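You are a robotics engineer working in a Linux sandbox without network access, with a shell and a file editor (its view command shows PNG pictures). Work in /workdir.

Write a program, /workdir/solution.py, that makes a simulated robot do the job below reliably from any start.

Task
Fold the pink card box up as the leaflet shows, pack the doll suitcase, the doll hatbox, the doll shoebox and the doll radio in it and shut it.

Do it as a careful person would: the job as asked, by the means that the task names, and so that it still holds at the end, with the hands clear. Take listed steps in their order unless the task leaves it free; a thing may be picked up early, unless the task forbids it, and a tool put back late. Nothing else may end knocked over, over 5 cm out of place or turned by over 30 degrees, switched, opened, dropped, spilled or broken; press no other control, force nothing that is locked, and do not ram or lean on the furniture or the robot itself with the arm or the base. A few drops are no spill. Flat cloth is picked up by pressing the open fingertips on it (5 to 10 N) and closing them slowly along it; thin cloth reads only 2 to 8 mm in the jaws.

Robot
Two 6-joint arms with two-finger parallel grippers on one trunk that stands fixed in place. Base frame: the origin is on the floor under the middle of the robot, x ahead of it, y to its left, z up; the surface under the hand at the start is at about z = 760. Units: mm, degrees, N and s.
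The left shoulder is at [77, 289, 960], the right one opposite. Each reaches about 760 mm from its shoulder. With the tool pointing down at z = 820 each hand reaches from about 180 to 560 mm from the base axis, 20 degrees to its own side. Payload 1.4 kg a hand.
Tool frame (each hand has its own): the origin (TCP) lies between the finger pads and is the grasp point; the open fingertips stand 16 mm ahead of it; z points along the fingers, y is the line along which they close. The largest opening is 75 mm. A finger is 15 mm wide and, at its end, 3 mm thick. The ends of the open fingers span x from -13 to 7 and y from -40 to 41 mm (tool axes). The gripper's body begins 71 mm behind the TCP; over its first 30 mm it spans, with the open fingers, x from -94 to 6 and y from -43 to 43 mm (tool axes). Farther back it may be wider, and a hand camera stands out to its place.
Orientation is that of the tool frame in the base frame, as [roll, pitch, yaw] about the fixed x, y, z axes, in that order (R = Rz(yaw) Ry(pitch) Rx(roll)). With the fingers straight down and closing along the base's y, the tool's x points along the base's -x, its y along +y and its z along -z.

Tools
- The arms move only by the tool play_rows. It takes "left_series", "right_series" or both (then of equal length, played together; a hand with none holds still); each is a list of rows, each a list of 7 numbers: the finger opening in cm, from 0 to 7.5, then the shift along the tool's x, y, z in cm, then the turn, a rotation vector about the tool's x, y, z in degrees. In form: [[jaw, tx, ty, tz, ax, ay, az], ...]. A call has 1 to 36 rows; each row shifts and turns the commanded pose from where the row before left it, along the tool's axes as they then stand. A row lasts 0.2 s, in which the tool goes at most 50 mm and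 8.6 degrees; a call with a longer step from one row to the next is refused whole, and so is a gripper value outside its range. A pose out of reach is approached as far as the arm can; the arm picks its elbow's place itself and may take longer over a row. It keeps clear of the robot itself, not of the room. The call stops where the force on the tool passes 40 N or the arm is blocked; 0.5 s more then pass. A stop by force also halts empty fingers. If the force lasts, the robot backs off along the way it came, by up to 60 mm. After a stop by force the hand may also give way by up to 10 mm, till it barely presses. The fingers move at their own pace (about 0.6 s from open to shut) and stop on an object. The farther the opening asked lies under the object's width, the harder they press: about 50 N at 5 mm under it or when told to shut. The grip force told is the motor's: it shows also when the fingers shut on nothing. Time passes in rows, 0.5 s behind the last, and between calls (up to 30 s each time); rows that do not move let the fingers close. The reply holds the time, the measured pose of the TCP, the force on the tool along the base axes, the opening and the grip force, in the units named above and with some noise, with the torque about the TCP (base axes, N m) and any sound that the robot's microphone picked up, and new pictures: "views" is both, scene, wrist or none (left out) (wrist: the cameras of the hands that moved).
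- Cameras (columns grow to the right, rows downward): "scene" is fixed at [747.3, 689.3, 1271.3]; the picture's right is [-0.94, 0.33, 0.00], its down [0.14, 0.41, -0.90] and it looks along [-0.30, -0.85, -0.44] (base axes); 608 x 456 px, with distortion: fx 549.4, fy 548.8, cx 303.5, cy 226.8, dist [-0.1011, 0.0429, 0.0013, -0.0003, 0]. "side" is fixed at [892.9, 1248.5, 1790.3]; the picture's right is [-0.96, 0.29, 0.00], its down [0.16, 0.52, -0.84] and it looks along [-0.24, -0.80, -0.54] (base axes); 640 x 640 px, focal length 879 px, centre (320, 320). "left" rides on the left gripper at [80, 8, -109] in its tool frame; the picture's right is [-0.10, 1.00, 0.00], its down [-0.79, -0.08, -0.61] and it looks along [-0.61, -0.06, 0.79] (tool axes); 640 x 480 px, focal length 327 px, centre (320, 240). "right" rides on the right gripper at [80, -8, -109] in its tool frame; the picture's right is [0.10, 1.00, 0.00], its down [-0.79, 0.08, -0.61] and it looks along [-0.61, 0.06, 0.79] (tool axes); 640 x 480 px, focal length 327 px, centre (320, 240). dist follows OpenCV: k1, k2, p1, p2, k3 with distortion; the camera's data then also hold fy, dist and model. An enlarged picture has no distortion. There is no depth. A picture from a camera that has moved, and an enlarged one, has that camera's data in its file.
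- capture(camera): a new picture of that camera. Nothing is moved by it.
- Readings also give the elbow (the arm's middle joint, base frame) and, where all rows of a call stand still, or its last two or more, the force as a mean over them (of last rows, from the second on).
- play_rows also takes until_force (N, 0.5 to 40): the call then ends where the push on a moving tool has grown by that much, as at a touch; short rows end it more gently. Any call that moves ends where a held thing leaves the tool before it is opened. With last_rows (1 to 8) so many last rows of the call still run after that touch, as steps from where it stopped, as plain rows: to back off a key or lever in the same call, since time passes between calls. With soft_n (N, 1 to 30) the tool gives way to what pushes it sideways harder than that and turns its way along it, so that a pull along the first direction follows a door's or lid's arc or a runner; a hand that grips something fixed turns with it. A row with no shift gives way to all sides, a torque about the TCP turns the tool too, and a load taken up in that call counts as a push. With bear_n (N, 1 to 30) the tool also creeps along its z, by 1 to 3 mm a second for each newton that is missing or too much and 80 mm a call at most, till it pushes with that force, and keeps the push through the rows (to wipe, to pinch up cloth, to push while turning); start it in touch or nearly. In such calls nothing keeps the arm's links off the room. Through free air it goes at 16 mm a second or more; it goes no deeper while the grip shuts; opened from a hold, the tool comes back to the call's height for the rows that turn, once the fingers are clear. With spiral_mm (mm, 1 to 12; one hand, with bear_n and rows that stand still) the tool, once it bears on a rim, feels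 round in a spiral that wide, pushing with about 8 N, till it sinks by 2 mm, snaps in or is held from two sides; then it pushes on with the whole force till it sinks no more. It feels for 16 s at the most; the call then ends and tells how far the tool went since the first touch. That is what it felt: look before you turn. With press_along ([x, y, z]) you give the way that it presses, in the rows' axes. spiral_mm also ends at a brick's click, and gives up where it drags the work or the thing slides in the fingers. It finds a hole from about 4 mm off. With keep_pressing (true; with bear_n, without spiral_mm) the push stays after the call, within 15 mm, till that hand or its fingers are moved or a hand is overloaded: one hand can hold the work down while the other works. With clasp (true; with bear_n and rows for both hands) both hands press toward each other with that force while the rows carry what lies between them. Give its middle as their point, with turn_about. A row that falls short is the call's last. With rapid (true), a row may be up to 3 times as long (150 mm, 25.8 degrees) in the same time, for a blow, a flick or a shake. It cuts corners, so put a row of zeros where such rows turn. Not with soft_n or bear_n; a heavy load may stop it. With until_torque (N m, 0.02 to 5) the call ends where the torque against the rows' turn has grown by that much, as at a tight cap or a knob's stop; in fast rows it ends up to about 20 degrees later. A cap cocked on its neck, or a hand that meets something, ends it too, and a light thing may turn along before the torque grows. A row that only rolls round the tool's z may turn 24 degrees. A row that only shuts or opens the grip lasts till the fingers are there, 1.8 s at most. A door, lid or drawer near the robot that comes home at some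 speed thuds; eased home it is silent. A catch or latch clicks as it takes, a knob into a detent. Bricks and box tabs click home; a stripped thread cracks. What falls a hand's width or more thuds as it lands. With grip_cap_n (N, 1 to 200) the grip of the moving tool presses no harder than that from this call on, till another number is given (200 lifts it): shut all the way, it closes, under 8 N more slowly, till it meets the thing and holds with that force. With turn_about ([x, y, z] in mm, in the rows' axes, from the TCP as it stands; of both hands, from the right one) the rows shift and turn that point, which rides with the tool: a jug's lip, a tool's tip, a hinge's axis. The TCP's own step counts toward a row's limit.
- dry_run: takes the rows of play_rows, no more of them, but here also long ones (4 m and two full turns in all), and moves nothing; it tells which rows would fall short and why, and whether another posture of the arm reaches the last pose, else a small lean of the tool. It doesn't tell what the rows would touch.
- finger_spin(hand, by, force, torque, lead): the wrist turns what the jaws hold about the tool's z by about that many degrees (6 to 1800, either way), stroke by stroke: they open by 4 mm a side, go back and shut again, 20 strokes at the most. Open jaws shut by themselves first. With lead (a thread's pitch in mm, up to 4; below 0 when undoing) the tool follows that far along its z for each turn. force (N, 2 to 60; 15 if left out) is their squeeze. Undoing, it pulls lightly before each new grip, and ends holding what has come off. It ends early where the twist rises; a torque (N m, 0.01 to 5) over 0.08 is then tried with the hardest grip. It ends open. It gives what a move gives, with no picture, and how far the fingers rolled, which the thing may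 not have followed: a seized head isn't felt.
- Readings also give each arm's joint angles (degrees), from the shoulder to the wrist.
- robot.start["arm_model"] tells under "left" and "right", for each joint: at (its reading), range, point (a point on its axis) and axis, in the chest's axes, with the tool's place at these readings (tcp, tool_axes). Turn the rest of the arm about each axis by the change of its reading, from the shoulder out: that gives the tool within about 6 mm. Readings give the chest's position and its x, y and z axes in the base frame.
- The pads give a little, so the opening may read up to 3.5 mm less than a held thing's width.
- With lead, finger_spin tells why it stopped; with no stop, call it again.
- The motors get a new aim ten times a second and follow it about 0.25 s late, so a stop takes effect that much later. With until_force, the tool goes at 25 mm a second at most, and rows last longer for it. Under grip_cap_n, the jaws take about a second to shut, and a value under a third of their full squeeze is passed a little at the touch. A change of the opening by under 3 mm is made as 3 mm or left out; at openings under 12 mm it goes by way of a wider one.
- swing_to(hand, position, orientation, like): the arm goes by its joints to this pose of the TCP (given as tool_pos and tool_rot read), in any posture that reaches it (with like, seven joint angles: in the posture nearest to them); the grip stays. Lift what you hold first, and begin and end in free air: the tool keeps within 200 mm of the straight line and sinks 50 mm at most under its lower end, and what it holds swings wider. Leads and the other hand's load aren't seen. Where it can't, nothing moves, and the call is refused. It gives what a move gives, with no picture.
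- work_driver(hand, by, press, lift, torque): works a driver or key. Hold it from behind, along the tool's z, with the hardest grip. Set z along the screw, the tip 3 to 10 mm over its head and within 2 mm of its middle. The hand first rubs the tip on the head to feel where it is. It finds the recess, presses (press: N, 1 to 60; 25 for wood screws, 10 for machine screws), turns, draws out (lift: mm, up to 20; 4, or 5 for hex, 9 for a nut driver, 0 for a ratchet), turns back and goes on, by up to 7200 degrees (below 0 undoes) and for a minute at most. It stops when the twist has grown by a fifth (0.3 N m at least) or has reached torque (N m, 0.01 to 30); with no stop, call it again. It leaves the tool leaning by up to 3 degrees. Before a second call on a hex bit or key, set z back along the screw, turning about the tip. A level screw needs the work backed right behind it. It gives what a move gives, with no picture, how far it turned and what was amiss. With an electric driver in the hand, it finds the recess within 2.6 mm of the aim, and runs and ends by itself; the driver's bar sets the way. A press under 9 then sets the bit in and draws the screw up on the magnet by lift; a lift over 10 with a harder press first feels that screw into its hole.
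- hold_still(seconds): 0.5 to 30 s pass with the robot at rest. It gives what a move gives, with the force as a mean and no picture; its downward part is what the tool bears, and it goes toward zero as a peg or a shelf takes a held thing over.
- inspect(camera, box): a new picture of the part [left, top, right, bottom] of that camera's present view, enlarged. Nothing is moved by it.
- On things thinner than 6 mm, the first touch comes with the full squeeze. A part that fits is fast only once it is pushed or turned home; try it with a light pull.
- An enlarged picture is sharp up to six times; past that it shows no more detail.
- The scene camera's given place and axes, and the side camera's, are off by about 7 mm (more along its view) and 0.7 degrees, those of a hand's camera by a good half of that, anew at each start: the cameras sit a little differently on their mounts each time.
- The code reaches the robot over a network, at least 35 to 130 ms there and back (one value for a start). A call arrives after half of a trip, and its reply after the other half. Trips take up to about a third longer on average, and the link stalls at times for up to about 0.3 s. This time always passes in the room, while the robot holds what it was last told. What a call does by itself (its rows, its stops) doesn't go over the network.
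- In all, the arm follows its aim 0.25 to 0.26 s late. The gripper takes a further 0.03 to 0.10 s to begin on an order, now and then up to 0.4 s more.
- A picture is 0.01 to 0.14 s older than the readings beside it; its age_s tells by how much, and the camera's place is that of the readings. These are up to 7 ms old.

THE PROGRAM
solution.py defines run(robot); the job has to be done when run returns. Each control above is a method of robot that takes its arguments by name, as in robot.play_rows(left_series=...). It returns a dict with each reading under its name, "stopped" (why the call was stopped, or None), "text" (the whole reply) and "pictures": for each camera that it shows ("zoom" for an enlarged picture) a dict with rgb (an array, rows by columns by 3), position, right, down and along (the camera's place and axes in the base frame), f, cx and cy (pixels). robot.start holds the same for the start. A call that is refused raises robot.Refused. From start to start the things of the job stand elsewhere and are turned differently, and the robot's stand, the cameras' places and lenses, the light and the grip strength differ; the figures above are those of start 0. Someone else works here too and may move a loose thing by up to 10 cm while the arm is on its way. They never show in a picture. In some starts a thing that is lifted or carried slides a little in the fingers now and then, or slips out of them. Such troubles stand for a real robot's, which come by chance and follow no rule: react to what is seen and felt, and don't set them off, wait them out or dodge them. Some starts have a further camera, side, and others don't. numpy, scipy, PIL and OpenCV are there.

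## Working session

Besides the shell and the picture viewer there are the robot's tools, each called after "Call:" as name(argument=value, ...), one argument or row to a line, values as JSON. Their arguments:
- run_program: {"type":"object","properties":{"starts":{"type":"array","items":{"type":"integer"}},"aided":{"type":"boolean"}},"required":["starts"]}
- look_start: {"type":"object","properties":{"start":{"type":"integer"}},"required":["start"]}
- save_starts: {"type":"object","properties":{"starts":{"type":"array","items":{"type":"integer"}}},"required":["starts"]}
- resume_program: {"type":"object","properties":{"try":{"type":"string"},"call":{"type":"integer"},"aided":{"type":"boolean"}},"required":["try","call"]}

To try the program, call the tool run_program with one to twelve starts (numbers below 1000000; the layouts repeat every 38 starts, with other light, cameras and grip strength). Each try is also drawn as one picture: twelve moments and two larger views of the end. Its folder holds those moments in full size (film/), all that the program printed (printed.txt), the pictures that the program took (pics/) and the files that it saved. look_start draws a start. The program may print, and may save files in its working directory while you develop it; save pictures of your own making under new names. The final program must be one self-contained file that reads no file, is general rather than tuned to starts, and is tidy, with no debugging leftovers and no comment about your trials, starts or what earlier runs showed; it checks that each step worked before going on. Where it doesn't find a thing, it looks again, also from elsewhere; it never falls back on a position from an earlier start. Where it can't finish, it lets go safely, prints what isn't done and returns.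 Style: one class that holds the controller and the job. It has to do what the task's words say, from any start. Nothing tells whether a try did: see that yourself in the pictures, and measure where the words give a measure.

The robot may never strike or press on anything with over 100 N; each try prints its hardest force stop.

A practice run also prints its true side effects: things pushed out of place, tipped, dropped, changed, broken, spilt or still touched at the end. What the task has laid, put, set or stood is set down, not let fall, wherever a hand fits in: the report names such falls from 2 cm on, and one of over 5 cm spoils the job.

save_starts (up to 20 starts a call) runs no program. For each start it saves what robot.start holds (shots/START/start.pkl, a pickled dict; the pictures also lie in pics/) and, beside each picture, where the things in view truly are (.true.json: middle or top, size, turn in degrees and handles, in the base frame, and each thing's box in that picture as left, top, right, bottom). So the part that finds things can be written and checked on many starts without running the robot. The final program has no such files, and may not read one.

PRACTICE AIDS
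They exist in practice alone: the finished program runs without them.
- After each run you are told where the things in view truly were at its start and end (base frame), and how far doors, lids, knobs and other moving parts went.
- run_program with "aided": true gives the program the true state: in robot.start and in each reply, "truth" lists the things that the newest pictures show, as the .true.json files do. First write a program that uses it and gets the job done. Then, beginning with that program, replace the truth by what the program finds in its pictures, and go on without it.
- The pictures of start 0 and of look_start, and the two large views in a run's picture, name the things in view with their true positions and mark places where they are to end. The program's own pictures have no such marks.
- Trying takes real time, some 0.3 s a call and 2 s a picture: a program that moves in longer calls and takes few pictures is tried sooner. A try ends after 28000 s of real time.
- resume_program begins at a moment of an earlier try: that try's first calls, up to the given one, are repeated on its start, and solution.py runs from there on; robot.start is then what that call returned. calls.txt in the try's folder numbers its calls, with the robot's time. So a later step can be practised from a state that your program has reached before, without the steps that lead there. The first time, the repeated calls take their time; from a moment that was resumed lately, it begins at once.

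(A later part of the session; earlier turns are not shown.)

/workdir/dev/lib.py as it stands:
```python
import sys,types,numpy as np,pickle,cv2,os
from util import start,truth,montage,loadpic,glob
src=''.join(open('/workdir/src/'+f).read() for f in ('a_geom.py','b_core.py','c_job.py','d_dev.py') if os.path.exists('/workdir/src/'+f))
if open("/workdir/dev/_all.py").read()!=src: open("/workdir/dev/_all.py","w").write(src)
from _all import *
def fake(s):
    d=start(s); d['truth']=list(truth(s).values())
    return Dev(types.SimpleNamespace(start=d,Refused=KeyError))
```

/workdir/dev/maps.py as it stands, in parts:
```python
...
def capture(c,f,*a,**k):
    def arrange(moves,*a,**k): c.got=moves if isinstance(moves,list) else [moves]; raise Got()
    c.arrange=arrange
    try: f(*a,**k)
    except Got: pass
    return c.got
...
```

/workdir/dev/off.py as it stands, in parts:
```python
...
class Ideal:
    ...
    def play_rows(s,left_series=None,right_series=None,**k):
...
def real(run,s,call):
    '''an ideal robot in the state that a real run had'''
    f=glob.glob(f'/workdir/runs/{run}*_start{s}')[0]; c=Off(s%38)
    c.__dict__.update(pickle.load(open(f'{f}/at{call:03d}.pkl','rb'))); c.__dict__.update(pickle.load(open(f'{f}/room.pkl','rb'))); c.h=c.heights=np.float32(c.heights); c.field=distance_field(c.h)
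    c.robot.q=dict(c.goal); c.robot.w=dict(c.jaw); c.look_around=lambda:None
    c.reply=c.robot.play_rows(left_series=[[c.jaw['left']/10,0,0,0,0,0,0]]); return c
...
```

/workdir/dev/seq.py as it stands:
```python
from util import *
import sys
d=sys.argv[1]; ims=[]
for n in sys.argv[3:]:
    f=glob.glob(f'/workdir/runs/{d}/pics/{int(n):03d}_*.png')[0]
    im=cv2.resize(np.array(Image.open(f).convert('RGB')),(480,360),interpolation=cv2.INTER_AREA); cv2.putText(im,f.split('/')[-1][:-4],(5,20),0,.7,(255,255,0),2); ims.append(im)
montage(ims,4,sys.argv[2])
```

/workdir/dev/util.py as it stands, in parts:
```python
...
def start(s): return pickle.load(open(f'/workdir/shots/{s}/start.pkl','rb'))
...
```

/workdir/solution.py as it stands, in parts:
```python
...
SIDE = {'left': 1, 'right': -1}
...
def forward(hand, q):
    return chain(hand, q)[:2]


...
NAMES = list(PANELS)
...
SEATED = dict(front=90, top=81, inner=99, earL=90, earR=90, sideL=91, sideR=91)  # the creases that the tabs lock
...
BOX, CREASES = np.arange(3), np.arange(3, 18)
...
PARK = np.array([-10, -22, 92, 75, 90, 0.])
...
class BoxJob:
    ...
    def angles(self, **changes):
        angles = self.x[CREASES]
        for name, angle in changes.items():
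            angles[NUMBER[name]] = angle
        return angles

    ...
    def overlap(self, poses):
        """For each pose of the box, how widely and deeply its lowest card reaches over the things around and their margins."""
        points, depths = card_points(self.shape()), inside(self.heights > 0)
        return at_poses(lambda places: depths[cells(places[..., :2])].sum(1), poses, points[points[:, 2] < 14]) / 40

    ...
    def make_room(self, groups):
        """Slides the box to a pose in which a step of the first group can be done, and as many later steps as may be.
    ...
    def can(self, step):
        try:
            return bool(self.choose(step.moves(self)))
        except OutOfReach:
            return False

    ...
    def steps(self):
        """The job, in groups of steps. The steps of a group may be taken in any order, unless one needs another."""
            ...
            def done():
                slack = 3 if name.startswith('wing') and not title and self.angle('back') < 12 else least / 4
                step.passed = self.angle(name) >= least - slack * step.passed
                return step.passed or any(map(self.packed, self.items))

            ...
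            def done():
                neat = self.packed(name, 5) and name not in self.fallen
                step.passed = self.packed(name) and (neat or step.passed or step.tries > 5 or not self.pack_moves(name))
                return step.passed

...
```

```bash
cd /workdir; sed -n 824,1014p src/c_job.py
```

```text
    # ------------------------------------------------------------ making room

    def wall_grips(self, shapes):
        """Moves in which a hand takes the box by a wall that stands, and goes with it through these shapes."""
        return [self.grip(name, shapes, 65) for name in ('sideL', 'sideR', 'front') if self.angle(name) > 70]

    def within_reach(self, poses, moves, count=90):
        """For each hand and pose of the box, roughly how many variants of these moves it can do."""
        found, turns = {hand: np.zeros(len(poses)) for hand in SIDE}, about(Z, poses[:, 2])
        for move in moves:
            keep, axes = self.random.permutation(len(move.merit))[:8 * count], np.broadcast_to(move.axes, move.places.shape + (3,))
            keys = np.unique(np.linspace(1, len(move.jaws) - 1, 4).round().astype(int))
            for k in keys:
                balls = hand_balls(round(move.jaws[k]))
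                centres = move.places[keep, k, None] + balls[:, :3] @ np.swapaxes(axes[keep, k], 1, 2)
                gaps = self.card_gaps(centres, balls[:, 3] + LOOSE[:len(balls)], move.shapes[k], move.skip)
                keep = keep[np.min([gap + 4.5 * (name in move.touch) for name, gap in gaps.items()], 0) > 1.5]
            places, axes = move.places[keep[:count]], axes[keep[:count]]
            for hand, part in product(getattr(move, 'hands', SIDE), np.array_split(np.arange(len(poses)), len(poses) // 500 + 1)):
                pose, number = part.repeat(len(places)), np.tile(np.arange(len(places)), len(part))
                for k in keys:
                    place, tool = apply(turns[pose], places[number, k]) + np.c_[poses[pose, :2], 0 * pose + TABLE], turns[pose] @ axes[number, k]
                    good = inverse(hand, place, tool)[1] > 9
                    for *centre, radius in BULK:
                        good[good] = self.field[cells(place[good] + tool[good] @ centre)] > radius
                    pose, number = pose[good], number[good]
                found[hand] += np.bincount(pose, np.exp(.25 * move.merit[keep[number]]), len(poses))
        return found

    def chances(self, poses, moves):
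        """For each pose of the box, a rough chance that the arms can do one of these moves."""
        def chance(*moves, count=90):
            return {hand: found / (found + 1.5) for hand, found in self.within_reach(poses, moves, count).items()}

        def with_help(move):
            helps = [chance(*self.holds(move), count=50)] + [chance(move.sequel) for _ in range(hasattr(move, 'sequel'))]
            both = [able * np.prod([other[OTHER[hand]] for other in helps], 0) for hand, able in chance(move).items()]
            return np.max(both, 0) * self.card_clear(poses, move)

        if not moves or hasattr(moves[0], 'anywhere'):
            return np.ones(len(poses))
        return np.max([with_help(move) for move in moves] if hasattr(moves[0], 'region') else list(chance(*moves).values()), 0)

    def overlap(self, poses):
        """For each pose of the box, how widely and deeply its lowest card reaches over the things around and their margins."""
        points, depths = card_points(self.shape()), inside(self.heights > 0)
        return at_poses(lambda places: depths[cells(places[..., :2])].sum(1), poses, points[points[:, 2] < 14]) / 40

    def ways(self, stride, tilt):
        """A lattice of poses of the box, with so many mm between them, and what it costs to slide it to each."""
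        points, lifted = card_points(self.shape()), card_points(tilted(self.shape(), tilt))
        middle = (points.max(0) + points.min(0)) / 2 * [1, 1, 0]
        steps = np.stack(np.meshgrid(*[np.arange(-16, 17) * stride] * 2, np.arange(0, 360, stride / 1.8), indexing='ij'), -1)
        poses = (self.x[BOX] + steps).reshape(-1, 3)
        poses[:, :2] += (about(Z, self.x[2]) @ middle - about(Z, poses[:, 2]) @ middle)[:, :2]
        origin = np.ravel_multi_index((16, 16, 0), steps.shape[:3])
        room, near = np.full(len(poses), -1.), np.arange(len(poses))
        hits = (self.room_gaps(in_room(self.x[None, BOX], lifted)) == 0).sum()
        for every in (23, 5, 1):
            near = near[at_poses(lambda places: (self.field[cells(places)] == 0).sum(1), poses[near], lifted[::every]) <= hits]
        room[near] = at_poses(lambda places: (gaps := self.room_gaps(places)).min(1) - (gaps == 0).sum(1), poses[near], lifted)
        near = near[room[near] >= -hits]
        feet = in_room(poses[near], np.c_[PANELS['base'][3] * .8, np.zeros(4)])
        room[near] = np.minimum(room[near], self.table[cells(feet[..., :2])].min(1))
        grips = sum(self.within_reach(poses[near], self.wall_grips([]), 40).values())
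        toll = np.full(len(poses), np.inf)
        toll[near] = (np.maximum(22 - room[near], 0) / 5) ** 3 + 12 / (grips + .01) + self.overlap(poses[near])
        toll, cost = toll.reshape(steps.shape[:3]), np.full(steps.shape[:3], np.inf)
        cost.flat[origin], strides = 0, np.linalg.norm(np.indices((3, 3, 3)) - 1, axis=0)
        for _ in range(45):
            cost = np.minimum(cost, ndimage.grey_erosion(cost, structure=-strides, mode='wrap') + toll)
        return poses, cost

    def make_room(self, groups):
        """Slides the box to a pose in which a step of the first group can be done, and as many later steps as may be.
        Tilted on its front edge, its lid clears low things; to pass over one it is tilted twice as far, as the hand
        may truly turn some degrees less than it reads. Where room is short, the margins around these things are trimmed."""
        self.unpin()
        tilt = 7 * (self.angle('front') > 70)
        for stride, trim, breadth in ((18., 0, 3000), (18., 0, 12000), (9., 0, 12000), (8., 4, 12000), (5., 4, 12000), (5., 5, 12000), (10., 6, 12000)):
            self.field = distance_field(self.heights * ((self.heights > 12) | (inside(self.heights > 0) > CELL * trim)))
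            poses, cost = self.ways(stride, tilt)
            node = self.best_place(groups, poses, cost, stride, breadth)
            if node is not None:
                way = poses[self.way_back(cost, node)]
                return self.slide(way, 2 * tilt if self.overlap(way).max() > .5 else tilt)
        raise Trouble('the box has no place where the arms reach it')

    def best_place(self, groups, poses, cost, stride, breadth):
        """The pose of a lattice in which the most steps can be done in a row, if there is one."""
        near = np.nonzero((cost.ravel() < 900) & (cost.ravel() > 0))[0]
        room = at_poses(lambda places: np.minimum(self.room_gaps(places), self.table[cells(places[..., :2])] + 15).min(1),
                        poses[near], card_points(self.shape()))
        merit = np.minimum(room, 30) / 15 - cost.flat[near] / 60 - self.overlap(poses[near])
        chance, job = np.minimum(room / 8, 1), self.supposing()
        for group in groups:
            keep = np.argsort(-merit - 6 * chance)[:breadth if group is groups[0] else 1200]
            near, merit, chance = near[keep], merit[keep], chance[keep]
            if chance.max(initial=0) < .05:
                break
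            for rank, row in enumerate(-np.sort([-job.chances(poses[near], step.moves(job)) for step in group], 0)):
                chance = chance * row
                merit = merit + chance + (np.log(chance + 1e-9) if group is groups[0] and rank == 0 else 0)
            job = job.supposing(**{name: angle for step in group for name, angle in step.after.items()})
        best = 0, None
        for count in range(min(round(200 / stride), len(near))):
            node = near[merit.argmax()]
            best = max(best, (self.supposing(poses[node]).steps_in_reach(groups), node), key=lambda pair: pair[0])
            if best[0] >= (1 if count > 8 else sum(map(len, groups)) if (chance > .3).any() else len(groups[0])):
                break
            merit -= 3 * np.exp(-(((poses[near] - poses[node]) / stride / [2.2, 2.2, .8]) ** 2).sum(1))
        return best[1]

    def steps_in_reach(self, groups):
        """How many steps can be done in a row where the box stands."""
        job, count = self, 0
        for group in groups:
            able = [job.can(step) for step in group]
            count += sum(able)
            if not all(able):
                break
            job = job.supposing(**{name: angle for step in group for name, angle in step.after.items()})
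        return count

    def can(self, step):
        try:
            return bool(self.choose(step.moves(self)))
        except OutOfReach:
            return False

    @staticmethod
    def way_back(cost, node):
        """The lattice's poses on the cheapest way to one of them."""
        way, moves = [node], np.indices((3, 3, 3)).reshape(3, -1) - 1
        while cost.flat[way[0]] > 0:
            around = np.ravel_multi_index(np.array(np.unravel_index(way[0], cost.shape))[:, None] + moves, cost.shape, mode='wrap')
            way.insert(0, around[np.where(around == way[0], np.inf, cost.flat[around] + np.linalg.norm(moves, axis=0)).argmin()])
        return way[1:]

    def shift_box(self, pose):
        """Takes it that the box has come to a pose, with the items in it."""
        frames = {name: self.item_frame(name) for name in self.items if self.packed(name)}
        self.x[BOX] = pose
        for name, (axes, foot) in frames.items():
            self.put(name, foot, atan2(axes[1, 0], axes[0, 0]))

    def slide(self, poses, tilt):
        """Slides the box through poses on the table, as far as one grip goes at a time. In a tight corner the hand may use up its margins."""
        while len(poses):
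            (axes, origin), frames = self.box_frame(), self.shape()
            steps = [(np.eye(3), 0 * Z)] + [(axes.T @ new, (place - origin) @ axes) for new, place in map(self.box_frame, poses)]

            def grips(count):
                shapes = [(step, tilted(frames, tilt)) for step in steps[:count + 1]] + [(steps[count], frames)]
                return self.wall_grips([(swing @ turns, shifts @ swing.T + shift) for (swing, shift), (turns, shifts) in shapes])

            reached = [np.cumprod(self.joints(hand, move.places[:500], move.axes[:500])[1] > 9, 1).sum(1) - 3
                       for move in grips(len(poses)) for hand in SIDE]
            for touch, count in product(((), (*NAMES, 'room')), range(np.clip(np.sort(np.ravel(reached))[-15], 1, len(poses)), 0, -1)):
                with suppress(OutOfReach):
                    hand, move = self.arrange([varied(move, touch=touch) for move in grips(min(count, 3) if touch else count)])
                    break
            else:
                raise Trouble('no hand can slide the box on')
            count = self.haul(hand, move, steps, tilt)
            self.shift_box([self.x[BOX], *poses][count])
            self.let_go(hand)
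            self.doubt(BOX, [8, 8, 3])
            self.look()
            if not count:
                raise Moved('the box has slipped in the fingers')
            poses = poses[count:]

    def haul(self, hand, move, steps, tilt):
        """Takes the box by a wall and goes some steps with it. It is set down early where the hand's pictures show that
        it has slipped, as its lid may then drag. Gives the number of steps that it went."""
        self.follow(hand, move.places[1], move.axes[1], step=7)
        lag = self.lead(hand, move.places[1:2], [0 * Z], TIP).clip(-6, 12)
        self.clamp(hand, 0)
        view = self.view(self.shoot(hand))
        for keys in np.split(np.arange(2, len(move.places) - 1), range(1, len(move.places) - 3, 3)):
            self.follow(hand, move.places[keys] + lag, move.axes[keys], step=8)
            before, view.image = view.image, self.shoot(hand)['image']
            self.trace('likeness', tilt, round(likeness(before, view.image, view.free & (view.card > 0)), 2))
            if tilt and likeness(before, view.image, view.free & (view.card > 0)) < .7:
                break
        lag = self.lead(hand, move.places[keys[-1:]], [0 * Z], TIP, offset=lag)
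        swing, shift = steps[keys[-1] - 2]
        self.follow(hand, swing @ move.places[1] + shift + lag * [1, 1, .5], swing @ move.axes[1])
        return keys[-1] - 2
```

```bash
cd /workdir; python - <<'E'
for s,a in ((437,640),(434,800)):
    L=[l.split() for l in open(f'runs/101_start{s}/calls.txt')]
    out='';last=0
    for l in L[a:]:
        n,t,k=int(l[0]),float(l[1]),l[3]
        c={'dry_run':'.','play_rows':'P','capture':'c','inspect':'i'}.get(k,'['+k+']')
        if n%20==0: out+=f' |{n}@{t:.0f} '
        if k!='play_rows' and t-last>2.5 and last: out+=f'({t-last:.0f})'
        out+=c+('*' if len(l)>4 else '');last=t
    print(s,out);print()
E
ls runs/101_start437/pics | grep png | tail -90 | tr '\n' ' '; cat runs/101_start437/pics/$(ls runs/101_start437/pics | grep json | tail -1); ls dev/real dev/maps | tr '\n' ' '; sed -n 30,80p dev/off.py
```

```text
437 Piicc.P.P.P.P.Piic. |660@887 P.P.P.P.P.P.PPPP.PPP |680@908 .PPP.PPPPP.Piicc(4).P.P |700@932 .P.Pc.P.Pc.Pcc(8).Pc(10).P. |720@990 Piicc.P.P.P.P.Pii.P. |740@1006 P.P.P.P.P.PPPP.Piic(3). |760@1026 Pc(4).Pc(6).Piic.P.Piicc(4).P |780@1054 c(6).P[swing_to]c(6).P.Piicc.P.P.P. |800@1090 Pii.P.P.P.P.P.P.PPPP |820@1105 .Piic(3).P[swing_to]c(4).Pc(6).Piic.P. |840@1137 Pii.P.P.P.P.P.P.PPPP |860@1151 .P.PP.PP.Piic.P(14).PP.P |880@1187 .P.Piicc(16)iicc(16)iicc(17)iicc |900@1258 (16)iicc(16)iicc(15)iicc(17)iicc(18)iicc |920@1344 (18)iicc(18)iicc(18)iicc(19)iicc(19)iicc |940@1435 (16)iicc.P.Pc.P.Pc.Pcc(16).P |960@1476 .P

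434 PPP.PPP.PPPPP.Piic(3). |820@1065 Pc(4).Pc(6).Piic.P.Pii.P.P |840@1089 .P.P.P.P.PPP.PPP.PPP |860@1107 .PPPPP.Piic(3).Pc(4).Pc(6).Pi |880@1139 ic.P.Pii.P.P.P.P.P.P |900@1156 .PPPP.P.PP.P.PPP.P.P |920@1177 P.P.PPP.P.PP.P.PPP.P |940@1197 .PP.PP.Piic(3).Pc(4).Pc(5).Pi |960@1226 ic.P.Pii.P.P.P.P.P.P |980@1242 .PPP.PPP.PPP.PPPPP.P |1000@1262 iic(3).Pc(4).Pc(5).Piic.P.Pii |1020@1292 cc(4).Pc(5).Pc(7).P.Piicc.P.P |1040@1326 .P.Pii.P.P.P.P.P.P.P |1060@1343 PP.PPP.PPP.PPPPP.Pii |1080@1362 c(3).Pc(4).Pc(6).Piic.P.Pii.P |1100@1394 .P.P.P.P.P.PPP.PPP.P |1120@1412 PP.PPPPP.Piic(3).Pc(4).Pc(6). |1140@1445 Piic.P.Pii.P.P.P.P.P |1160@1459 .P.PPP.PPP.PPP.PPPPP |1180@1479 .Piic(3).Pc(4).Pc(5).Piic.P.P |1200@1508 iicc(4).Pc(4).P.Pc(6).P.Piicc |1220@1540 .P.Piicc(4).Pc(4).Pc(6).P.P.P |1240@1575 iicc.P.P.P.Pii.P.P.P |1260@1591 .P.P.P.PPP.PPP.PPP.P |1280@1610 PPPP.Piic(3).P[swing_to]c(4).Pc(5).P.P |1300@1642 .Piicc.P.P.P.Pii.P.P |1320@1661 .P.P.P.P.PPP.PPP.PPP |1340@1678 .PPPPP.Piic(3).Pc(4).Pc(6).Pi |1360@1711 ic.P.Pii.P.P.P.P.P.P |1380@1727 .PPP.PPP.PPP.PPPPP.P |1400@1748 iic(3).Pc(4).Pc(6).P.P.Piicc. |1420@1781 P.P.P.Pii.P.P.P.P.P. |1440@1799 P.PPP.PPP.PPP.PPPPP. |1460@1819 Piic(3).Pc(4).Pc(5).Piic.P.Pi |1480@1846 i.P.P.P.P.P.P.PPP.PP |1500@1863 P.PPP.PPPPP.Piic(3).Pc(4). |1520@1888 Pc(4).P.P.P.P

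809_left.png 812_left.png 815_left.png 818_zoom.png 819_zoom.png 820_left.png 825_zoom.png 826_zoom.png 827_left.png 828_right.png 831_left.png 835_right.png 841_zoom.png 842_zoom.png 843_left.png 844_right.png 853_zoom.png 854_zoom.png 874_zoom.png 875_zoom.png 876_left.png 880_left.png 883_left.png 887_zoom.png 888_zoom.png 889_left.png 894_zoom.png 895_zoom.png 923_zoom.png 924_zoom.png 925_left.png 938_zoom.png 939_zoom.png 940_left.png 941_right.png 942_zoom.png 943_zoom.png 944_left.png 945_right.png 946_zoom.png 947_zoom.png 948_left.png 949_right.png 950_zoom.png 951_zoom.png 952_left.png 953_right.png 954_zoom.png 956_zoom.png 957_left.png 958_right.png 959_zoom.png 960_zoom.png 961_left.png 962_right.png 963_zoom.png 964_zoom.png 965_left.png 966_right.png 967_zoom.png 968_zoom.png 969_left.png 970_right.png 971_zoom.png 973_zoom.png 974_left.png 975_right.png 976_zoom.png 977_zoom.png 978_left.png 979_right.png 980_zoom.png 981_zoom.png 982_left.png 983_right.png 984_zoom.png 985_zoom.png 986_left.png 987_right.png 988_zoom.png 990_zoom.png 991_left.png 992_right.png 993_zoom.png 994_zoom.png 995_left.png 996_right.png 997_zoom.png 998_zoom.png 999_left.png {"position": [275.6, -54.9, 1009.2], "right": [0.5417, 0.8375, -0.0718], "down": [0.5517, -0.2898, 0.782], "along": [0.6342, -0.4633, -0.6191], "f": 327.4, "cx": 320.0, "cy": 240.0, "age_s": 0.024}dev/maps: 0.pkl 1.pkl 10.pkl 11.pkl 12.pkl 13.pkl 14.pkl 15.pkl 16.pkl 17.pkl 18.pkl 19.pkl 2.pkl 20.pkl 21.pkl 22.pkl 23.pkl 24.pkl 25.pkl 26.pkl 27.pkl 28.pkl 29.pkl 3.pkl 30.pkl 31.pkl 32.pkl 33.pkl 34.pkl 35.pkl 36.pkl 37.pkl 4.pkl 5.pkl 6.pkl 7.pkl 8.pkl 9.pkl  dev/real: 12.pkl 17.pkl 22.pkl 23.pkl 28.pkl 3.pkl 7.pkl 9.pkl     def look_around(c):
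        for h in SIDE: c.goal[h]=PARK; c.aim[h]=forward(h,PARK); c.robot.q[h]=PARK
        c.reply=c.robot.play_rows(left_series=[[7.5,0,0,0,0,0,0]])
    def look(c,**e):
        c.x[CREASES]=c.angles(**e); c.robot.t+=1
        if e: c.say(f'  {c.step}', 'ok', c.last, f't={c.robot.t:.0f} real {time.time()-c.t0:.0f}')
        if 'inner' in e: c.clicks=2
        if c.clicks>1: c.x[CREASES]=c.angles(**SEATED)
    def update(c,*a): return 1,[]
    def snapshots(c): return []
    def haul(c,hand,move,steps,tilt):
        c.follow(hand,move.places[1:],move.axes[1:],step=8); return len(move.places)-4
    def lid_seen(c): return 84 if inspect.stack()[1].function=='shut_lid' else 64
    def choose(c,moves):
        r=super().choose(moves); c.last=r[0]; return r
    def spot(c,*a,**k): return True
    pending={}
    def play(c,hand,goals,*a):
        c.pending={hand:np.reshape(goals,(-1,6))[-1]}; super().play(hand,goals,*a); c.pending={}
    def clamp(c,hand,jaw,force=200):
        f=inspect.stack()[1].frame.f_locals
        if jaw==0 and hasattr(f.get('move'),'width'): c.robot.held[hand]=f['move'].width
        return super().clamp(hand,jaw,force)
    def rake(c,moves):
        m=moves[0]; p=c.items[m.item].copy(); super().rake(moves); c.items[m.item]=p+np.r_[m.way,0]; c.say('  rake ok',m.item,c.last)
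    def carry(c,moves):
        super().carry(moves); c.say('  carried',moves[0].item,c.last, f't={c.robot.t:.0f} real {time.time()-c.t0:.0f}')
    def slide(c,poses,tilt):
        c.say("  slide from",c.x[BOX],"to",poses[-1],"tilt",tilt,'in',len(poses),f'real {time.time()-c.t0:.0f}'); super().slide(poses,tilt)
    def advance(c,groups):
        try: super().advance(groups)
        except Trouble as e: c.say('  TROUBLE',[s.name for s in groups[0]],e); c.nt=getattr(c,'nt',0)+1
        if getattr(c,'nt',0)>2: raise GivenUp('too many troubles')
def setang(c,**k): c.x[CREASES]=c.angles(**k)
def why(c):
    """print why variants fail"""
    def options(hand, move, count):
        r=BoxJob.options(c,hand,move,count)
        q,room=c.joints(hand,move.places,move.axes); ok=np.nonzero(room.min(1)>5)[0][:60]
        print('  opt',hand,len(r[0]),'reach',(room.min(1)>5).sum(),'/',len(room), 'best',r[2][:1])
        if len(r[0])<12 and len(ok):
            for k,(jaw,shape) in enumerate(zip(move.jaws,move.shapes)):
                g=c.gaps(hand,q[ok,k],jaw,shape,skip=('arm',*move.skip))
                bad={n:(round(float(v.max()),1),round(float((v>(-3 if n in move.touch else 1.5)).mean()),2)) for n,v in g.items() if (v>(-3 if n in move.touch else 1.5)).mean()<.5}
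                if bad: print('     key',k,bad)
        elif len(ok)==0: print('     room per key',room.max(0).round(0))
        return r
    c.options=options
def draw(c,extra=()):
    im=cv2.applyColorMap(np.uint8(np.clip(c.h/330,0,1)*255),cv2.COLORMAP_TURBO)[...,::-1].copy(); im[c.table>0]=90; im[:36,73:247]//=2
    im=cv2.resize(im,None,fx=3,fy=3,interpolation=cv2.INTER_NEAREST)
```

```bash
cd /workdir/dev; ls ../runs/101_start434/pics | grep png | sort -n | awk -F_ '$1>=680 && $1<=900' | tr '\n' ' '; echo; ls ../runs/101_start437/pics | grep png | sort -n | awk -F_ '$1>=560 && $1<=1100' | tr '\n' ' '; sed -n 80,120p off.py; ls -d ../runs/*_start{19,57,95,133,171,209,247,285,323,361,399} 2>/dev/null | tr '\n' ' '
```

```text
680_right.png 683_right.png 686_right.png 689_right.png 699_zoom.png 700_zoom.png 701_left.png 702_right.png 706_zoom.png 707_zoom.png 708_left.png 709_right.png 719_right.png 722_right.png 725_right.png 737_zoom.png 738_zoom.png 739_left.png 740_right.png 749_zoom.png 750_zoom.png 751_left.png 752_right.png 770_zoom.png 771_zoom.png 772_left.png 773_right.png 780_zoom.png 781_zoom.png 782_left.png 783_right.png 789_right.png 792_right.png 795_right.png 798_right.png 802_right.png 810_zoom.png 811_zoom.png 812_left.png 813_right.png 818_zoom.png 819_zoom.png 820_left.png 821_right.png 830_zoom.png 831_zoom.png 832_left.png 866_zoom.png 867_zoom.png 868_left.png 871_left.png 874_left.png 877_zoom.png 878_zoom.png 879_left.png 884_zoom.png 885_zoom.png 
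565_zoom.png 566_zoom.png 567_left.png 568_right.png 576_zoom.png 577_zoom.png 578_left.png 579_right.png 587_right.png 590_right.png 593_right.png 596_right.png 599_right.png 607_zoom.png 608_zoom.png 609_left.png 610_right.png 618_zoom.png 619_zoom.png 620_left.png 621_right.png 632_zoom.png 633_zoom.png 634_left.png 654_zoom.png 655_zoom.png 656_left.png 662_left.png 665_left.png 668_zoom.png 669_zoom.png 670_left.png 675_zoom.png 676_zoom.png 677_left.png 678_right.png 681_left.png 684_right.png 690_zoom.png 691_zoom.png 692_left.png 693_right.png 704_zoom.png 705_zoom.png 706_left.png 741_zoom.png 742_zoom.png 743_left.png 744_right.png 753_right.png 758_left.png 762_scene.png 763_side.png 766_left.png 771_zoom.png 772_zoom.png 773_left.png 774_right.png 785_zoom.png 786_zoom.png 807_zoom.png 808_zoom.png 809_left.png 812_left.png 815_left.png 818_zoom.png 819_zoom.png 820_left.png 825_zoom.png 826_zoom.png 827_left.png 828_right.png 831_left.png 835_right.png 841_zoom.png 842_zoom.png 843_left.png 844_right.png 853_zoom.png 854_zoom.png 874_zoom.png 875_zoom.png 876_left.png 880_left.png 883_left.png 887_zoom.png 888_zoom.png 889_left.png 894_zoom.png 895_zoom.png 923_zoom.png 924_zoom.png 925_left.png 938_zoom.png 939_zoom.png 940_left.png 941_right.png 942_zoom.png 943_zoom.png 944_left.png 945_right.png 946_zoom.png 947_zoom.png 948_left.png 949_right.png 950_zoom.png 951_zoom.png 952_left.png 953_right.png 954_zoom.png 956_zoom.png 957_left.png 958_right.png 959_zoom.png 960_zoom.png 961_left.png 962_right.png 963_zoom.png 964_zoom.png 965_left.png 966_right.png 967_zoom.png 968_zoom.png 969_left.png 970_right.png 971_zoom.png 973_zoom.png 974_left.png 975_right.png 976_zoom.png 977_zoom.png 978_left.png 979_right.png 980_zoom.png 981_zoom.png 982_left.png 983_right.png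 984_zoom.png 985_zoom.png 986_left.png 987_right.png 988_zoom.png 990_zoom.png 991_left.png 992_right.png 993_zoom.png 994_zoom.png 995_left.png 996_right.png 997_zoom.png 998_zoom.png 999_left.png 1000_right.png 1005_right.png 1010_left.png 1013_scene.png 1014_side.png     im=cv2.resize(im,None,fx=3,fy=3,interpolation=cv2.INTER_NEAREST)
    px=lambda p:np.int32(((p[...,:2]-CORNER[:2])/CELL*3+1)[...,::-1])
    for pose,col in [(c.x[BOX],(255,150,170)),*[(e,(0,255,0)) for e in extra]]:
        fr=c.shape()
        for k,n in enumerate(NAMES):
            o=PANELS[n][3]@fr[0][k][:,:2].T+fr[1][k]; cv2.polylines(im,[px(in_room(np.array([pose]),o)[0])],True,col,1)
    for n,p in c.items.items(): cv2.polylines(im,[px(item_points(n,p))],True,(255,255,0),1)
    for h in SIDE: cv2.circle(im,px(arm_foot(h)).tolist(),5,(255,0,0),-1)
    im=im[570:0:-1,780:90:-1].copy(); cv2.putText(im,str(c.s),(2,22),0,.8,(255,255,255)); return im
def real(run,s,call):
    '''an ideal robot in the state that a real run had'''
    f=glob.glob(f'/workdir/runs/{run}*_start{s}')[0]; c=Off(s%38)
    c.__dict__.update(pickle.load(open(f'{f}/at{call:03d}.pkl','rb'))); c.__dict__.update(pickle.load(open(f'{f}/room.pkl','rb'))); c.h=c.heights=np.float32(c.heights); c.field=distance_field(c.h)
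    c.robot.q=dict(c.goal); c.robot.w=dict(c.jaw); c.look_around=lambda:None
    c.reply=c.robot.play_rows(left_series=[[c.jaw['left']/10,0,0,0,0,0,0]]); return c
def whyway(c):
    def bring(ends,margin=10):
        try: return BoxJob.bring(c,ends,margin)
        except Trouble:
            for h,(q,j) in ends.items():
                for tag,qq,jj in (('start',c.reading(h),c.jaw[h]),('end',q,j)):
                    g=c.gaps(h,qq,max(j,c.jaw[h])); print('   way',h,tag,qq.round(),{k:round(float(v)) for k,v in g.items() if v<15})
            raise
    c.bring=bring
if __name__=='__main__':
    for s in map(int,sys.argv[1:]):
        c=Off(s); print('== layout',s,c.x[BOX],flush=True)
        try: c.work()
        except Exception: print(traceback.format_exc()[-1200:])
        pickle.dump((c.x,c.items,c.log),open(f'/tmp/off{s}.pkl','wb'))
../runs/081_start57 ../runs/089_start247 
```

```bash
cd /workdir/dev; ls ../runs/101_start434/pics | grep png | sort -n | awk -F_ '$1>=884 && $1<=1100' | tr '\n' ' '; python seq.py 101_start434 a.png 818 819 820 830 831 832 866 867 868 871 874 877 878 879 884 885
```

```text
884_zoom.png 885_zoom.png 919_zoom.png 920_zoom.png 921_left.png 924_left.png 927_left.png 930_zoom.png 931_zoom.png 932_left.png 937_zoom.png 938_zoom.png 1000_zoom.png 1001_zoom.png 1002_left.png 1005_left.png 1008_left.png 1012_zoom.png 1013_zoom.png 1014_left.png 1019_zoom.png 1020_zoom.png 1053_zoom.png 1054_zoom.png 1055_left.png 1058_left.png 1061_left.png 1064_zoom.png 1065_zoom.png 1066_left.png 1072_zoom.png 1073_zoom.png 1074_left.png 1075_right.png 1078_right.png 1081_right.png 1086_zoom.png 1087_zoom.png 1088_left.png 1089_right.png 1098_zoom.png 1099_zoom.png 
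```

View /workdir/dev/a.png

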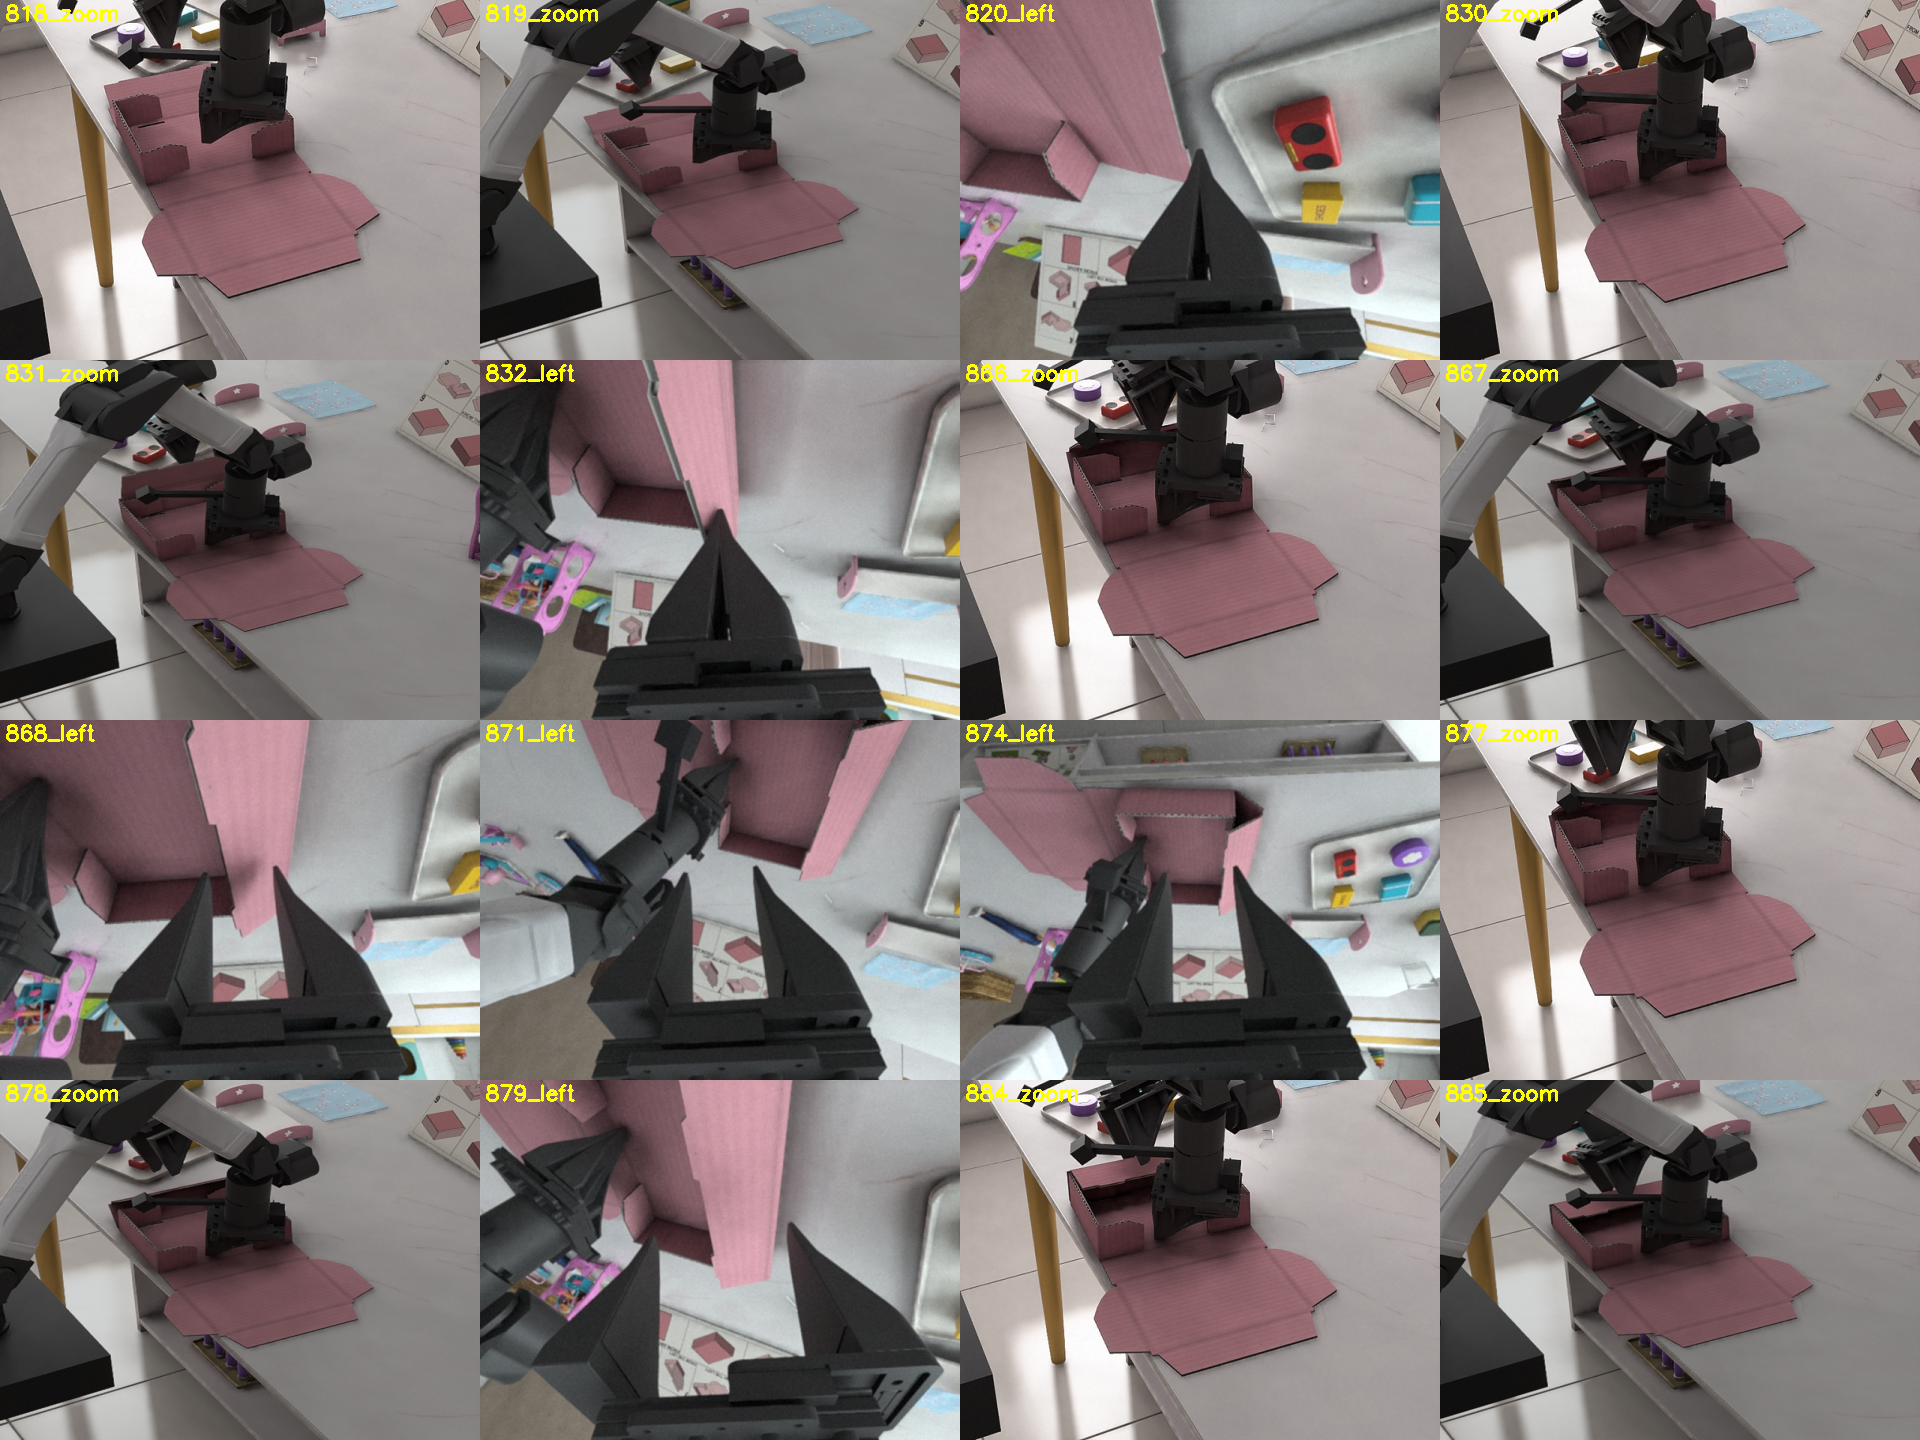

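```bash
cd /workdir; nproc; python - <<'E'
L=[l.split() for l in open('runs/101_start434/calls.txt')]
print(' '.join(f"{l[0]}{ {'dry_run':'.','play_rows':'P','capture':'c','inspect':'i'}.get(l[3],'?')}" for l in L[764:822]))
E
grep -h "pinch" runs/090_*/log.txt | cut -c1-60 | awk '{print $NF}' | tr '\n' ' '; echo; cat dev/probe_open.py | head -30; ls runs/089_start247/*.pkl | grep -v look | grep -v sv | tr '\n' ' '; grep -m3 -i "box" runs/089_start247/log.txt | cut -c1-200; head -5 dev/lib.py; cat src/mk.sh
```

```text
2
765. 766P 767. 768P 769i 770i 771c 772c 773. 774P 775. 776P 777. 778P 779. 780P 781i 782i 783c 784. 785P 786. 787P 788. 789P 790. 791P 792. 793P 794. 795P 796. 797P 798P 799P 800. 801P 802P 803P 804. 805P 806P 807P 808. 809P 810P 811P 812P 813P 814. 815P 816i 817i 818c 819. 820P 821c 822.
8.6 8.4 8.4 8.4 8.6 8.8 8.6 8.7 8.3 9.0 8.4 
def run(robot):
    def show(tag, r):
        seen = {}
        for cam in ('side', 'scene', 'right', 'left'):
            for t in robot.capture(camera=cam).get('truth', []): seen[t['name'].replace('pink card box', '').strip()] = t
        print(tag, 'w', r['right_grip_width'], 'F', r['right_contact_force'], r['left_contact_force'], r['stopped'], seen.get('', {}).get('centre'), 'tilt', seen.get('', {}).get('tilt'),
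              [(n, seen[n].get('now')) for n in ('right side', 'right front ear', 'right back ear') if n in seen])
    show('held', robot.hold_still(seconds=.5))
    for w in (2.8, 4.4):
        show(w, robot.play_rows(right_series=[[w, 0, 0, 0, 0, 0, 0]] * 2, grip_cap_n=200))
runs/089_start247/at1008.pkl runs/089_start247/at1033.pkl runs/089_start247/at1074.pkl runs/089_start247/at1111.pkl runs/089_start247/at1146.pkl runs/089_start247/at1197.pkl runs/089_start247/at1239.pkl runs/089_start247/at164.pkl runs/089_start247/at195.pkl runs/089_start247/at227.pkl runs/089_start247/at258.pkl runs/089_start247/at296.pkl runs/089_start247/at337.pkl runs/089_start247/at367.pkl runs/089_start247/at397.pkl runs/089_start247/at424.pkl runs/089_start247/at454.pkl runs/089_start247/at484.pkl runs/089_start247/at509.pkl runs/089_start247/at543.pkl runs/089_start247/at580.pkl runs/089_start247/at637.pkl runs/089_start247/at704.pkl runs/089_start247/at734.pkl runs/089_start247/at764.pkl runs/089_start247/at818.pkl runs/089_start247/at847.pkl runs/089_start247/at876.pkl runs/089_start247/at906.pkl runs/089_start247/at952.pkl runs/089_start247/room.pkl runs/089_start247/spot1044.pkl runs/089_start247/spot1047.pkl runs/089_start247/spot1074.pkl runs/089_start247/spot1081.pkl runs/089_start247/spot1084.pkl runs/089_start247/spot1111.pkl runs/089_start247/spot1116.pkl runs/089_start247/spot1119.pkl runs/089_start247/spot1146.pkl runs/089_start247/spot1151.pkl runs/089_start247/spot1154.pkl runs/089_start247/spot1202.pkl runs/089_start247/spot1203.pkl runs/089_start247/spot1206.pkl runs/089_start247/spot1239.pkl runs/089_start247/survey.pkl    look 1 n4 q49  off [-0.9 -0.1 -0.1] box [ 339. -216. -120.]
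278 r haul tip [-100.4    7.5   20. ] err [-4.4 -1.7  0.6] F [-2.5  1.8  1. ] w 2.2 sideL=85 box [ 339. -214. -120.] t=441/1133
281 r haul tip [-91.6  72.4  19.6] err [-0.5 -4.2  0.2] F [ 4.  -2.6  1.1] w 2.2 box [ 378. -243. -130.] t=444/1149
import sys,types,numpy as np,pickle,cv2,os
from util import start,truth,montage,loadpic,glob
src=''.join(open('/workdir/src/'+f).read() for f in ('a_geom.py','b_core.py','c_job.py','d_dev.py') if os.path.exists('/workdir/src/'+f))
if open("/workdir/dev/_all.py").read()!=src: open("/workdir/dev/_all.py","w").write(src)
from _all import *
#!/bin/bash
cd /workdir/src; cat a_geom.py b_core.py $( [ -f c_job.py ] && echo c_job.py ) d_dev.py "$@" > /workdir/solution.py; python -c "import ast;ast.parse(open('/workdir/solution.py').read())"
```

```bash
cd /workdir; cat > dev/probe_pinch.py <<'E'
import numpy as np
def run(robot):
    def show(tag, r, pics=True):
        seen = {}
        for cam in ('side', 'scene'):
            c = robot.capture(camera=cam); p = c['pictures'][cam]
            for t in c.get('truth', []): seen[t['name'].replace('pink card box', '').strip()] = t
            if pics:
                d = np.array([436, -65, 790]) - np.array(p['position']); z = d @ p['along']
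                u, v = p['cx'] + p['f'] * (d @ p['right']) / z, p['cy'] + p['f'] * (d @ p['down']) / z; h = p['f'] * 130 / z
                for t in robot.inspect(camera=cam, box=[int(u - h), int(v - h * .75), int(u + h), int(v + h * .75)]).get('truth', []): seen[t['name'].replace('pink card box', '').strip()] = t
        for cam in ('left', 'right'):
            for t in robot.capture(camera=cam).get('truth', []): seen[t['name'].replace('pink card box', '').strip()] = t
        print(tag, 'w', r['left_grip_width'], r['left_finger_force'], 'pos', r['left_tool_pos'], r['left_tool_rot'], 'F', r['left_contact_force'], r['right_contact_force'], r['stopped'])
        print('   ', seen.get('', {}).get('centre'), 'tilt', seen.get('', {}).get('tilt'), [(n, seen[n].get('now'), seen[n].get('centre')) for n in ('front wall', 'wall top', 'inner wall', 'left front ear', 'right front ear', 'left side', 'right side') if n in seen])
    print(robot.start['text'][:900])
    show('held', robot.hold_still(seconds=.5))
E
cp dev/probe_pinch.py solution.py
cat > dev/t437.py <<'E'
from off import *
import itertools
c0=real('089',247,704)
print(dict(zip(NAMES,c0.angles().round())),c0.x[BOX],c0.clicks,flush=True)
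for pose in ([372,-186,152],[375,-183,153],[369,-189,151],[372,-190,150]):
    c=real('089',247,704); c.hold=None; c.clicks=2
    c.x[CREASES]=c.angles(**SEATED,wingL=0,wingR=0,flap=0,back=0,lid=0); c.x[BOX]=pose
    for h in SIDE: c.goal[h]=PARK; c.aim[h]=forward(h,PARK); c.robot.q[h]=PARK; c.force[h]=0*Z
    c.reply=c.robot.play_rows(left_series=[[7.5,0,0,0,0,0,0]])
    groups=c.steps(); left=[[s for s in g if not s.done()] for g in groups]; names=[s.name for g in left for s in g]
    todo=[part for g in left for later in (False,True) if (part:=[s for s in g if (s.needs in names)==later])]
    print(pose,[[s.name for s in g] for g in todo][:2],[c.can(s) for s in todo[0]],flush=True)
    orig=c.slide
    def slide(poses,tilt,c=c):
        print('  way',poses.round().tolist(),'tilt',tilt,'overlap',c.overlap(poses).round(1),flush=True); BoxJob.slide(c,poses,tilt)
    c.slide=slide
    try: c.make_room(todo); print('  ok ->',c.x[BOX],flush=True)
    except Trouble as e: print('  TROUBLE',e,c.x[BOX],flush=True)
E
cd dev; (timeout 900 python t437.py > /tmp/t437.txt 2>&1 &)
```

```text
(no output)
```

Call:
resume_program(
  try="101_start434",
  call=798,
  aided=true,
)

```text
start 434: the program ran to its end; ended at 1042 s after 7 calls; force stops 0; side effects: gift is still touched; gift front is still touched; gift inner is still touched; picture: runs/102_start434/film.png
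truly, at the start (base frame, mm): pink card box middle [486.0, -212.0, 761.0], turned -103.0 degrees; doll suitcase middle [535.0, 246.0, 773.0], turned -158.0 degrees; pink card box inside top [487.0, -212.0, 763.0], turned -103.0 degrees; doll hatbox middle [449.0, 215.0, 773.0], turned -162.0 degrees; doll shoebox middle [561.0, 164.0, 773.0], turned -169.0 degrees; doll radio middle [474.0, 137.0, 772.0], turned -156.0 degrees; pink card box inner wall middle [339.0, -179.0, 761.0], turned to -0.0 degrees (shut 90.0, open 0.0); pink card box wall top middle [365.0, -185.0, 761.0], turned to -0.0 degrees (shut 90.0, open 0.0); small white tray middle [505.0, 190.0, 765.0], turned -162.0 degrees; pink card box left front ear middle [417.0, -73.0, 761.0], turned to -0.0 degrees (shut 90.0, open 0.0); pink card box front wall middle [392.0, -191.0, 761.0], turned to -0.0 degrees (shut 90.0, open 0.0); pink card box right front ear middle [364.0, -308.0, 761.0], turned to -0.0 degrees (shut 90.0, open 0.0); pink card box left side middle [512.0, -94.0, 761.0], turned to 0.0 degrees (shut 90.0, open 0.0); pink card box right side middle [459.0, -330.0, 761.0], turned to 0.0 degrees (shut 90.0, open 0.0); doll bed middle [690.0, 170.0, 791.0], turned -90.0 degrees; pink card box left back ear middle [605.0, -115.0, 761.0], turned to 0.0 degrees (shut 90.0, open 0.0)
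truly, at the end (base frame, mm): pink card box middle [440.0, -116.0, 761.0], turned 177.0 degrees; doll suitcase middle [535.0, 246.0, 773.0], turned -158.0 degrees; pink card box inside top [440.0, -118.0, 763.0], turned 177.0 degrees; doll hatbox middle [449.0, 215.0, 773.0], turned -162.0 degrees; doll shoebox middle [561.0, 164.0, 773.0], turned -169.0 degrees; doll radio middle [474.0, 137.0, 772.0], turned -156.0 degrees; pink card box wall top middle [444.0, -48.0, 809.0], turned to 96.7 degrees (shut 90.0, open 0.0); pink card box inner wall middle [443.0, -60.0, 787.0], turned to 61.1 degrees (shut 90.0, open 0.0); pink card box front wall middle [444.0, -44.0, 786.0], turned to 89.6 degrees (shut 90.0, open 0.0); pink card box back wall middle [434.0, -211.0, 762.0], turned to 0.0 degrees (shut 90.0, open 0.0); pink card box right back ear middle [367.0, -179.0, 785.0], turned to 92.9 degrees (shut 90.0, open 0.0); pink card box left back ear middle [505.0, -186.0, 785.0], turned to 93.1 degrees (shut 90.0, open 0.0); pink card box right side middle [344.0, -110.0, 786.0], turned to 91.6 degrees (shut 90.0, open 0.0); pink card box left side middle [536.0, -121.0, 786.0], turned to 91.6 degrees (shut 90.0, open 0.0); pink card box lid middle [429.0, -302.0, 762.0], turned to -0.1 degrees (shut 90.0, open 0.0); pink card box right lid wing middle [319.0, -298.0, 762.0], turned to 0.1 degrees (shut 90.0, open 0.0)
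truly, parts that move: pink card box inner wall turns from 90 (shut) to 0 (open) degrees: -0 at the start, -0 to 61.1 on the way, 61.1 at the end; pink card box wall top turns from 90 (shut) to 0 (open) degrees: -0 at the start, -0 to 98.3 on the way, 96.7 at the end; pink card box left front ear turns from 90 (shut) to 0 (open) degrees: -0 at the start, -76.3 to 172 on the way, 91.3 at the end; pink card box front wall turns from 90 (shut) to 0 (open) degrees: -0 at the start, -0 to 91.3 on the way, 89.6 at the end; pink card box right front ear turns from 90 (shut) to 0 (open) degrees: -0 at the start, -78.9 to 172 on the way, 91.3 at the end; pink card box left side turns from 90 (shut) to 0 (open) degrees: 0 at the start, 0 to 161.5 on the way, 91.6 at the end; pink card box right side turns from 90 (shut) to 0 (open) degrees: 0 at the start, 0 to 161.6 on the way, 91.6 at the end; pink card box left back ear turns from 90 (shut) to 0 (open) degrees: 0 at the start, -78.9 to 172 on the way, 93.1 at the end
t: 1040.8
left_tool_pos: [454.1, -40.7, 800.7]
left_tool_rot: [-178.9, 18.2, -178.9]
left_contact_force: [-1.6, 2.9, 4.2]
left_mean force: [-1.51, 2.15, 4.28]
left_ft_torque: [-0.45, -0.28, -0.01]
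left_grip_width: 16.6
left_finger_force: 48.0
left_joint angles: [41.3, 58.9, 0.0, 56.8, 49.9, 101.3, 40.8]
left_elbow: [245.0, 138.0, 1096.1]
right_tool_pos: [418.6, -174.0, 778.6]
right_tool_rot: [166.9, -3.3, 147.5]
right_contact_force: [-0.2, 0.0, 21.7]
right_mean force: [-0.11, 0.17, 21.02]
right_ft_torque: [-0.05, -0.07, -0.01]
right_grip_width: 0.0
right_finger_force: 40.3
right_joint angles: [9.7, 38.1, 0.0, 104.1, 31.3, 78.1, 43.2]
right_elbow: [240.0, -269.2, 1167.9]
left joints allow a turn about the tool's z of: [160.0, -70.0]
chest position: [-0.1, 0.2, 960.1]
chest axes: [[1.0, 0.0, 0.0004], [0.0, 1.0, -0.0002], [-0.0004, 0.0002, 1.0]]
stops so far: 3
held w 16.3 47.4 pos [454.1, -40.7, 800.7] [-178.9, 18.2, -178.9] F [-3.1, 3.3, 3.4] [-0.8, -0.1, 22.2] None
    [440.0, -116.0, 761.0] tilt 0 [('front wall', 89.6, [444.0, -44.0, 786.0]), ('wall top', 96.7, [444.0, -48.0, 809.0]), ('inner wall', 61.1, [443.0, -60.0, 787.0]), ('left front ear', 91.3, [510.0, -52.0, 785.0]), ('right front ear', 91.3, [377.0, -45.0, 785.0]), ('left side', 91.6, [536.0, -121.0, 786.0]), ('right side', 91.6, [344.0, -110.0, 786.0])]
```

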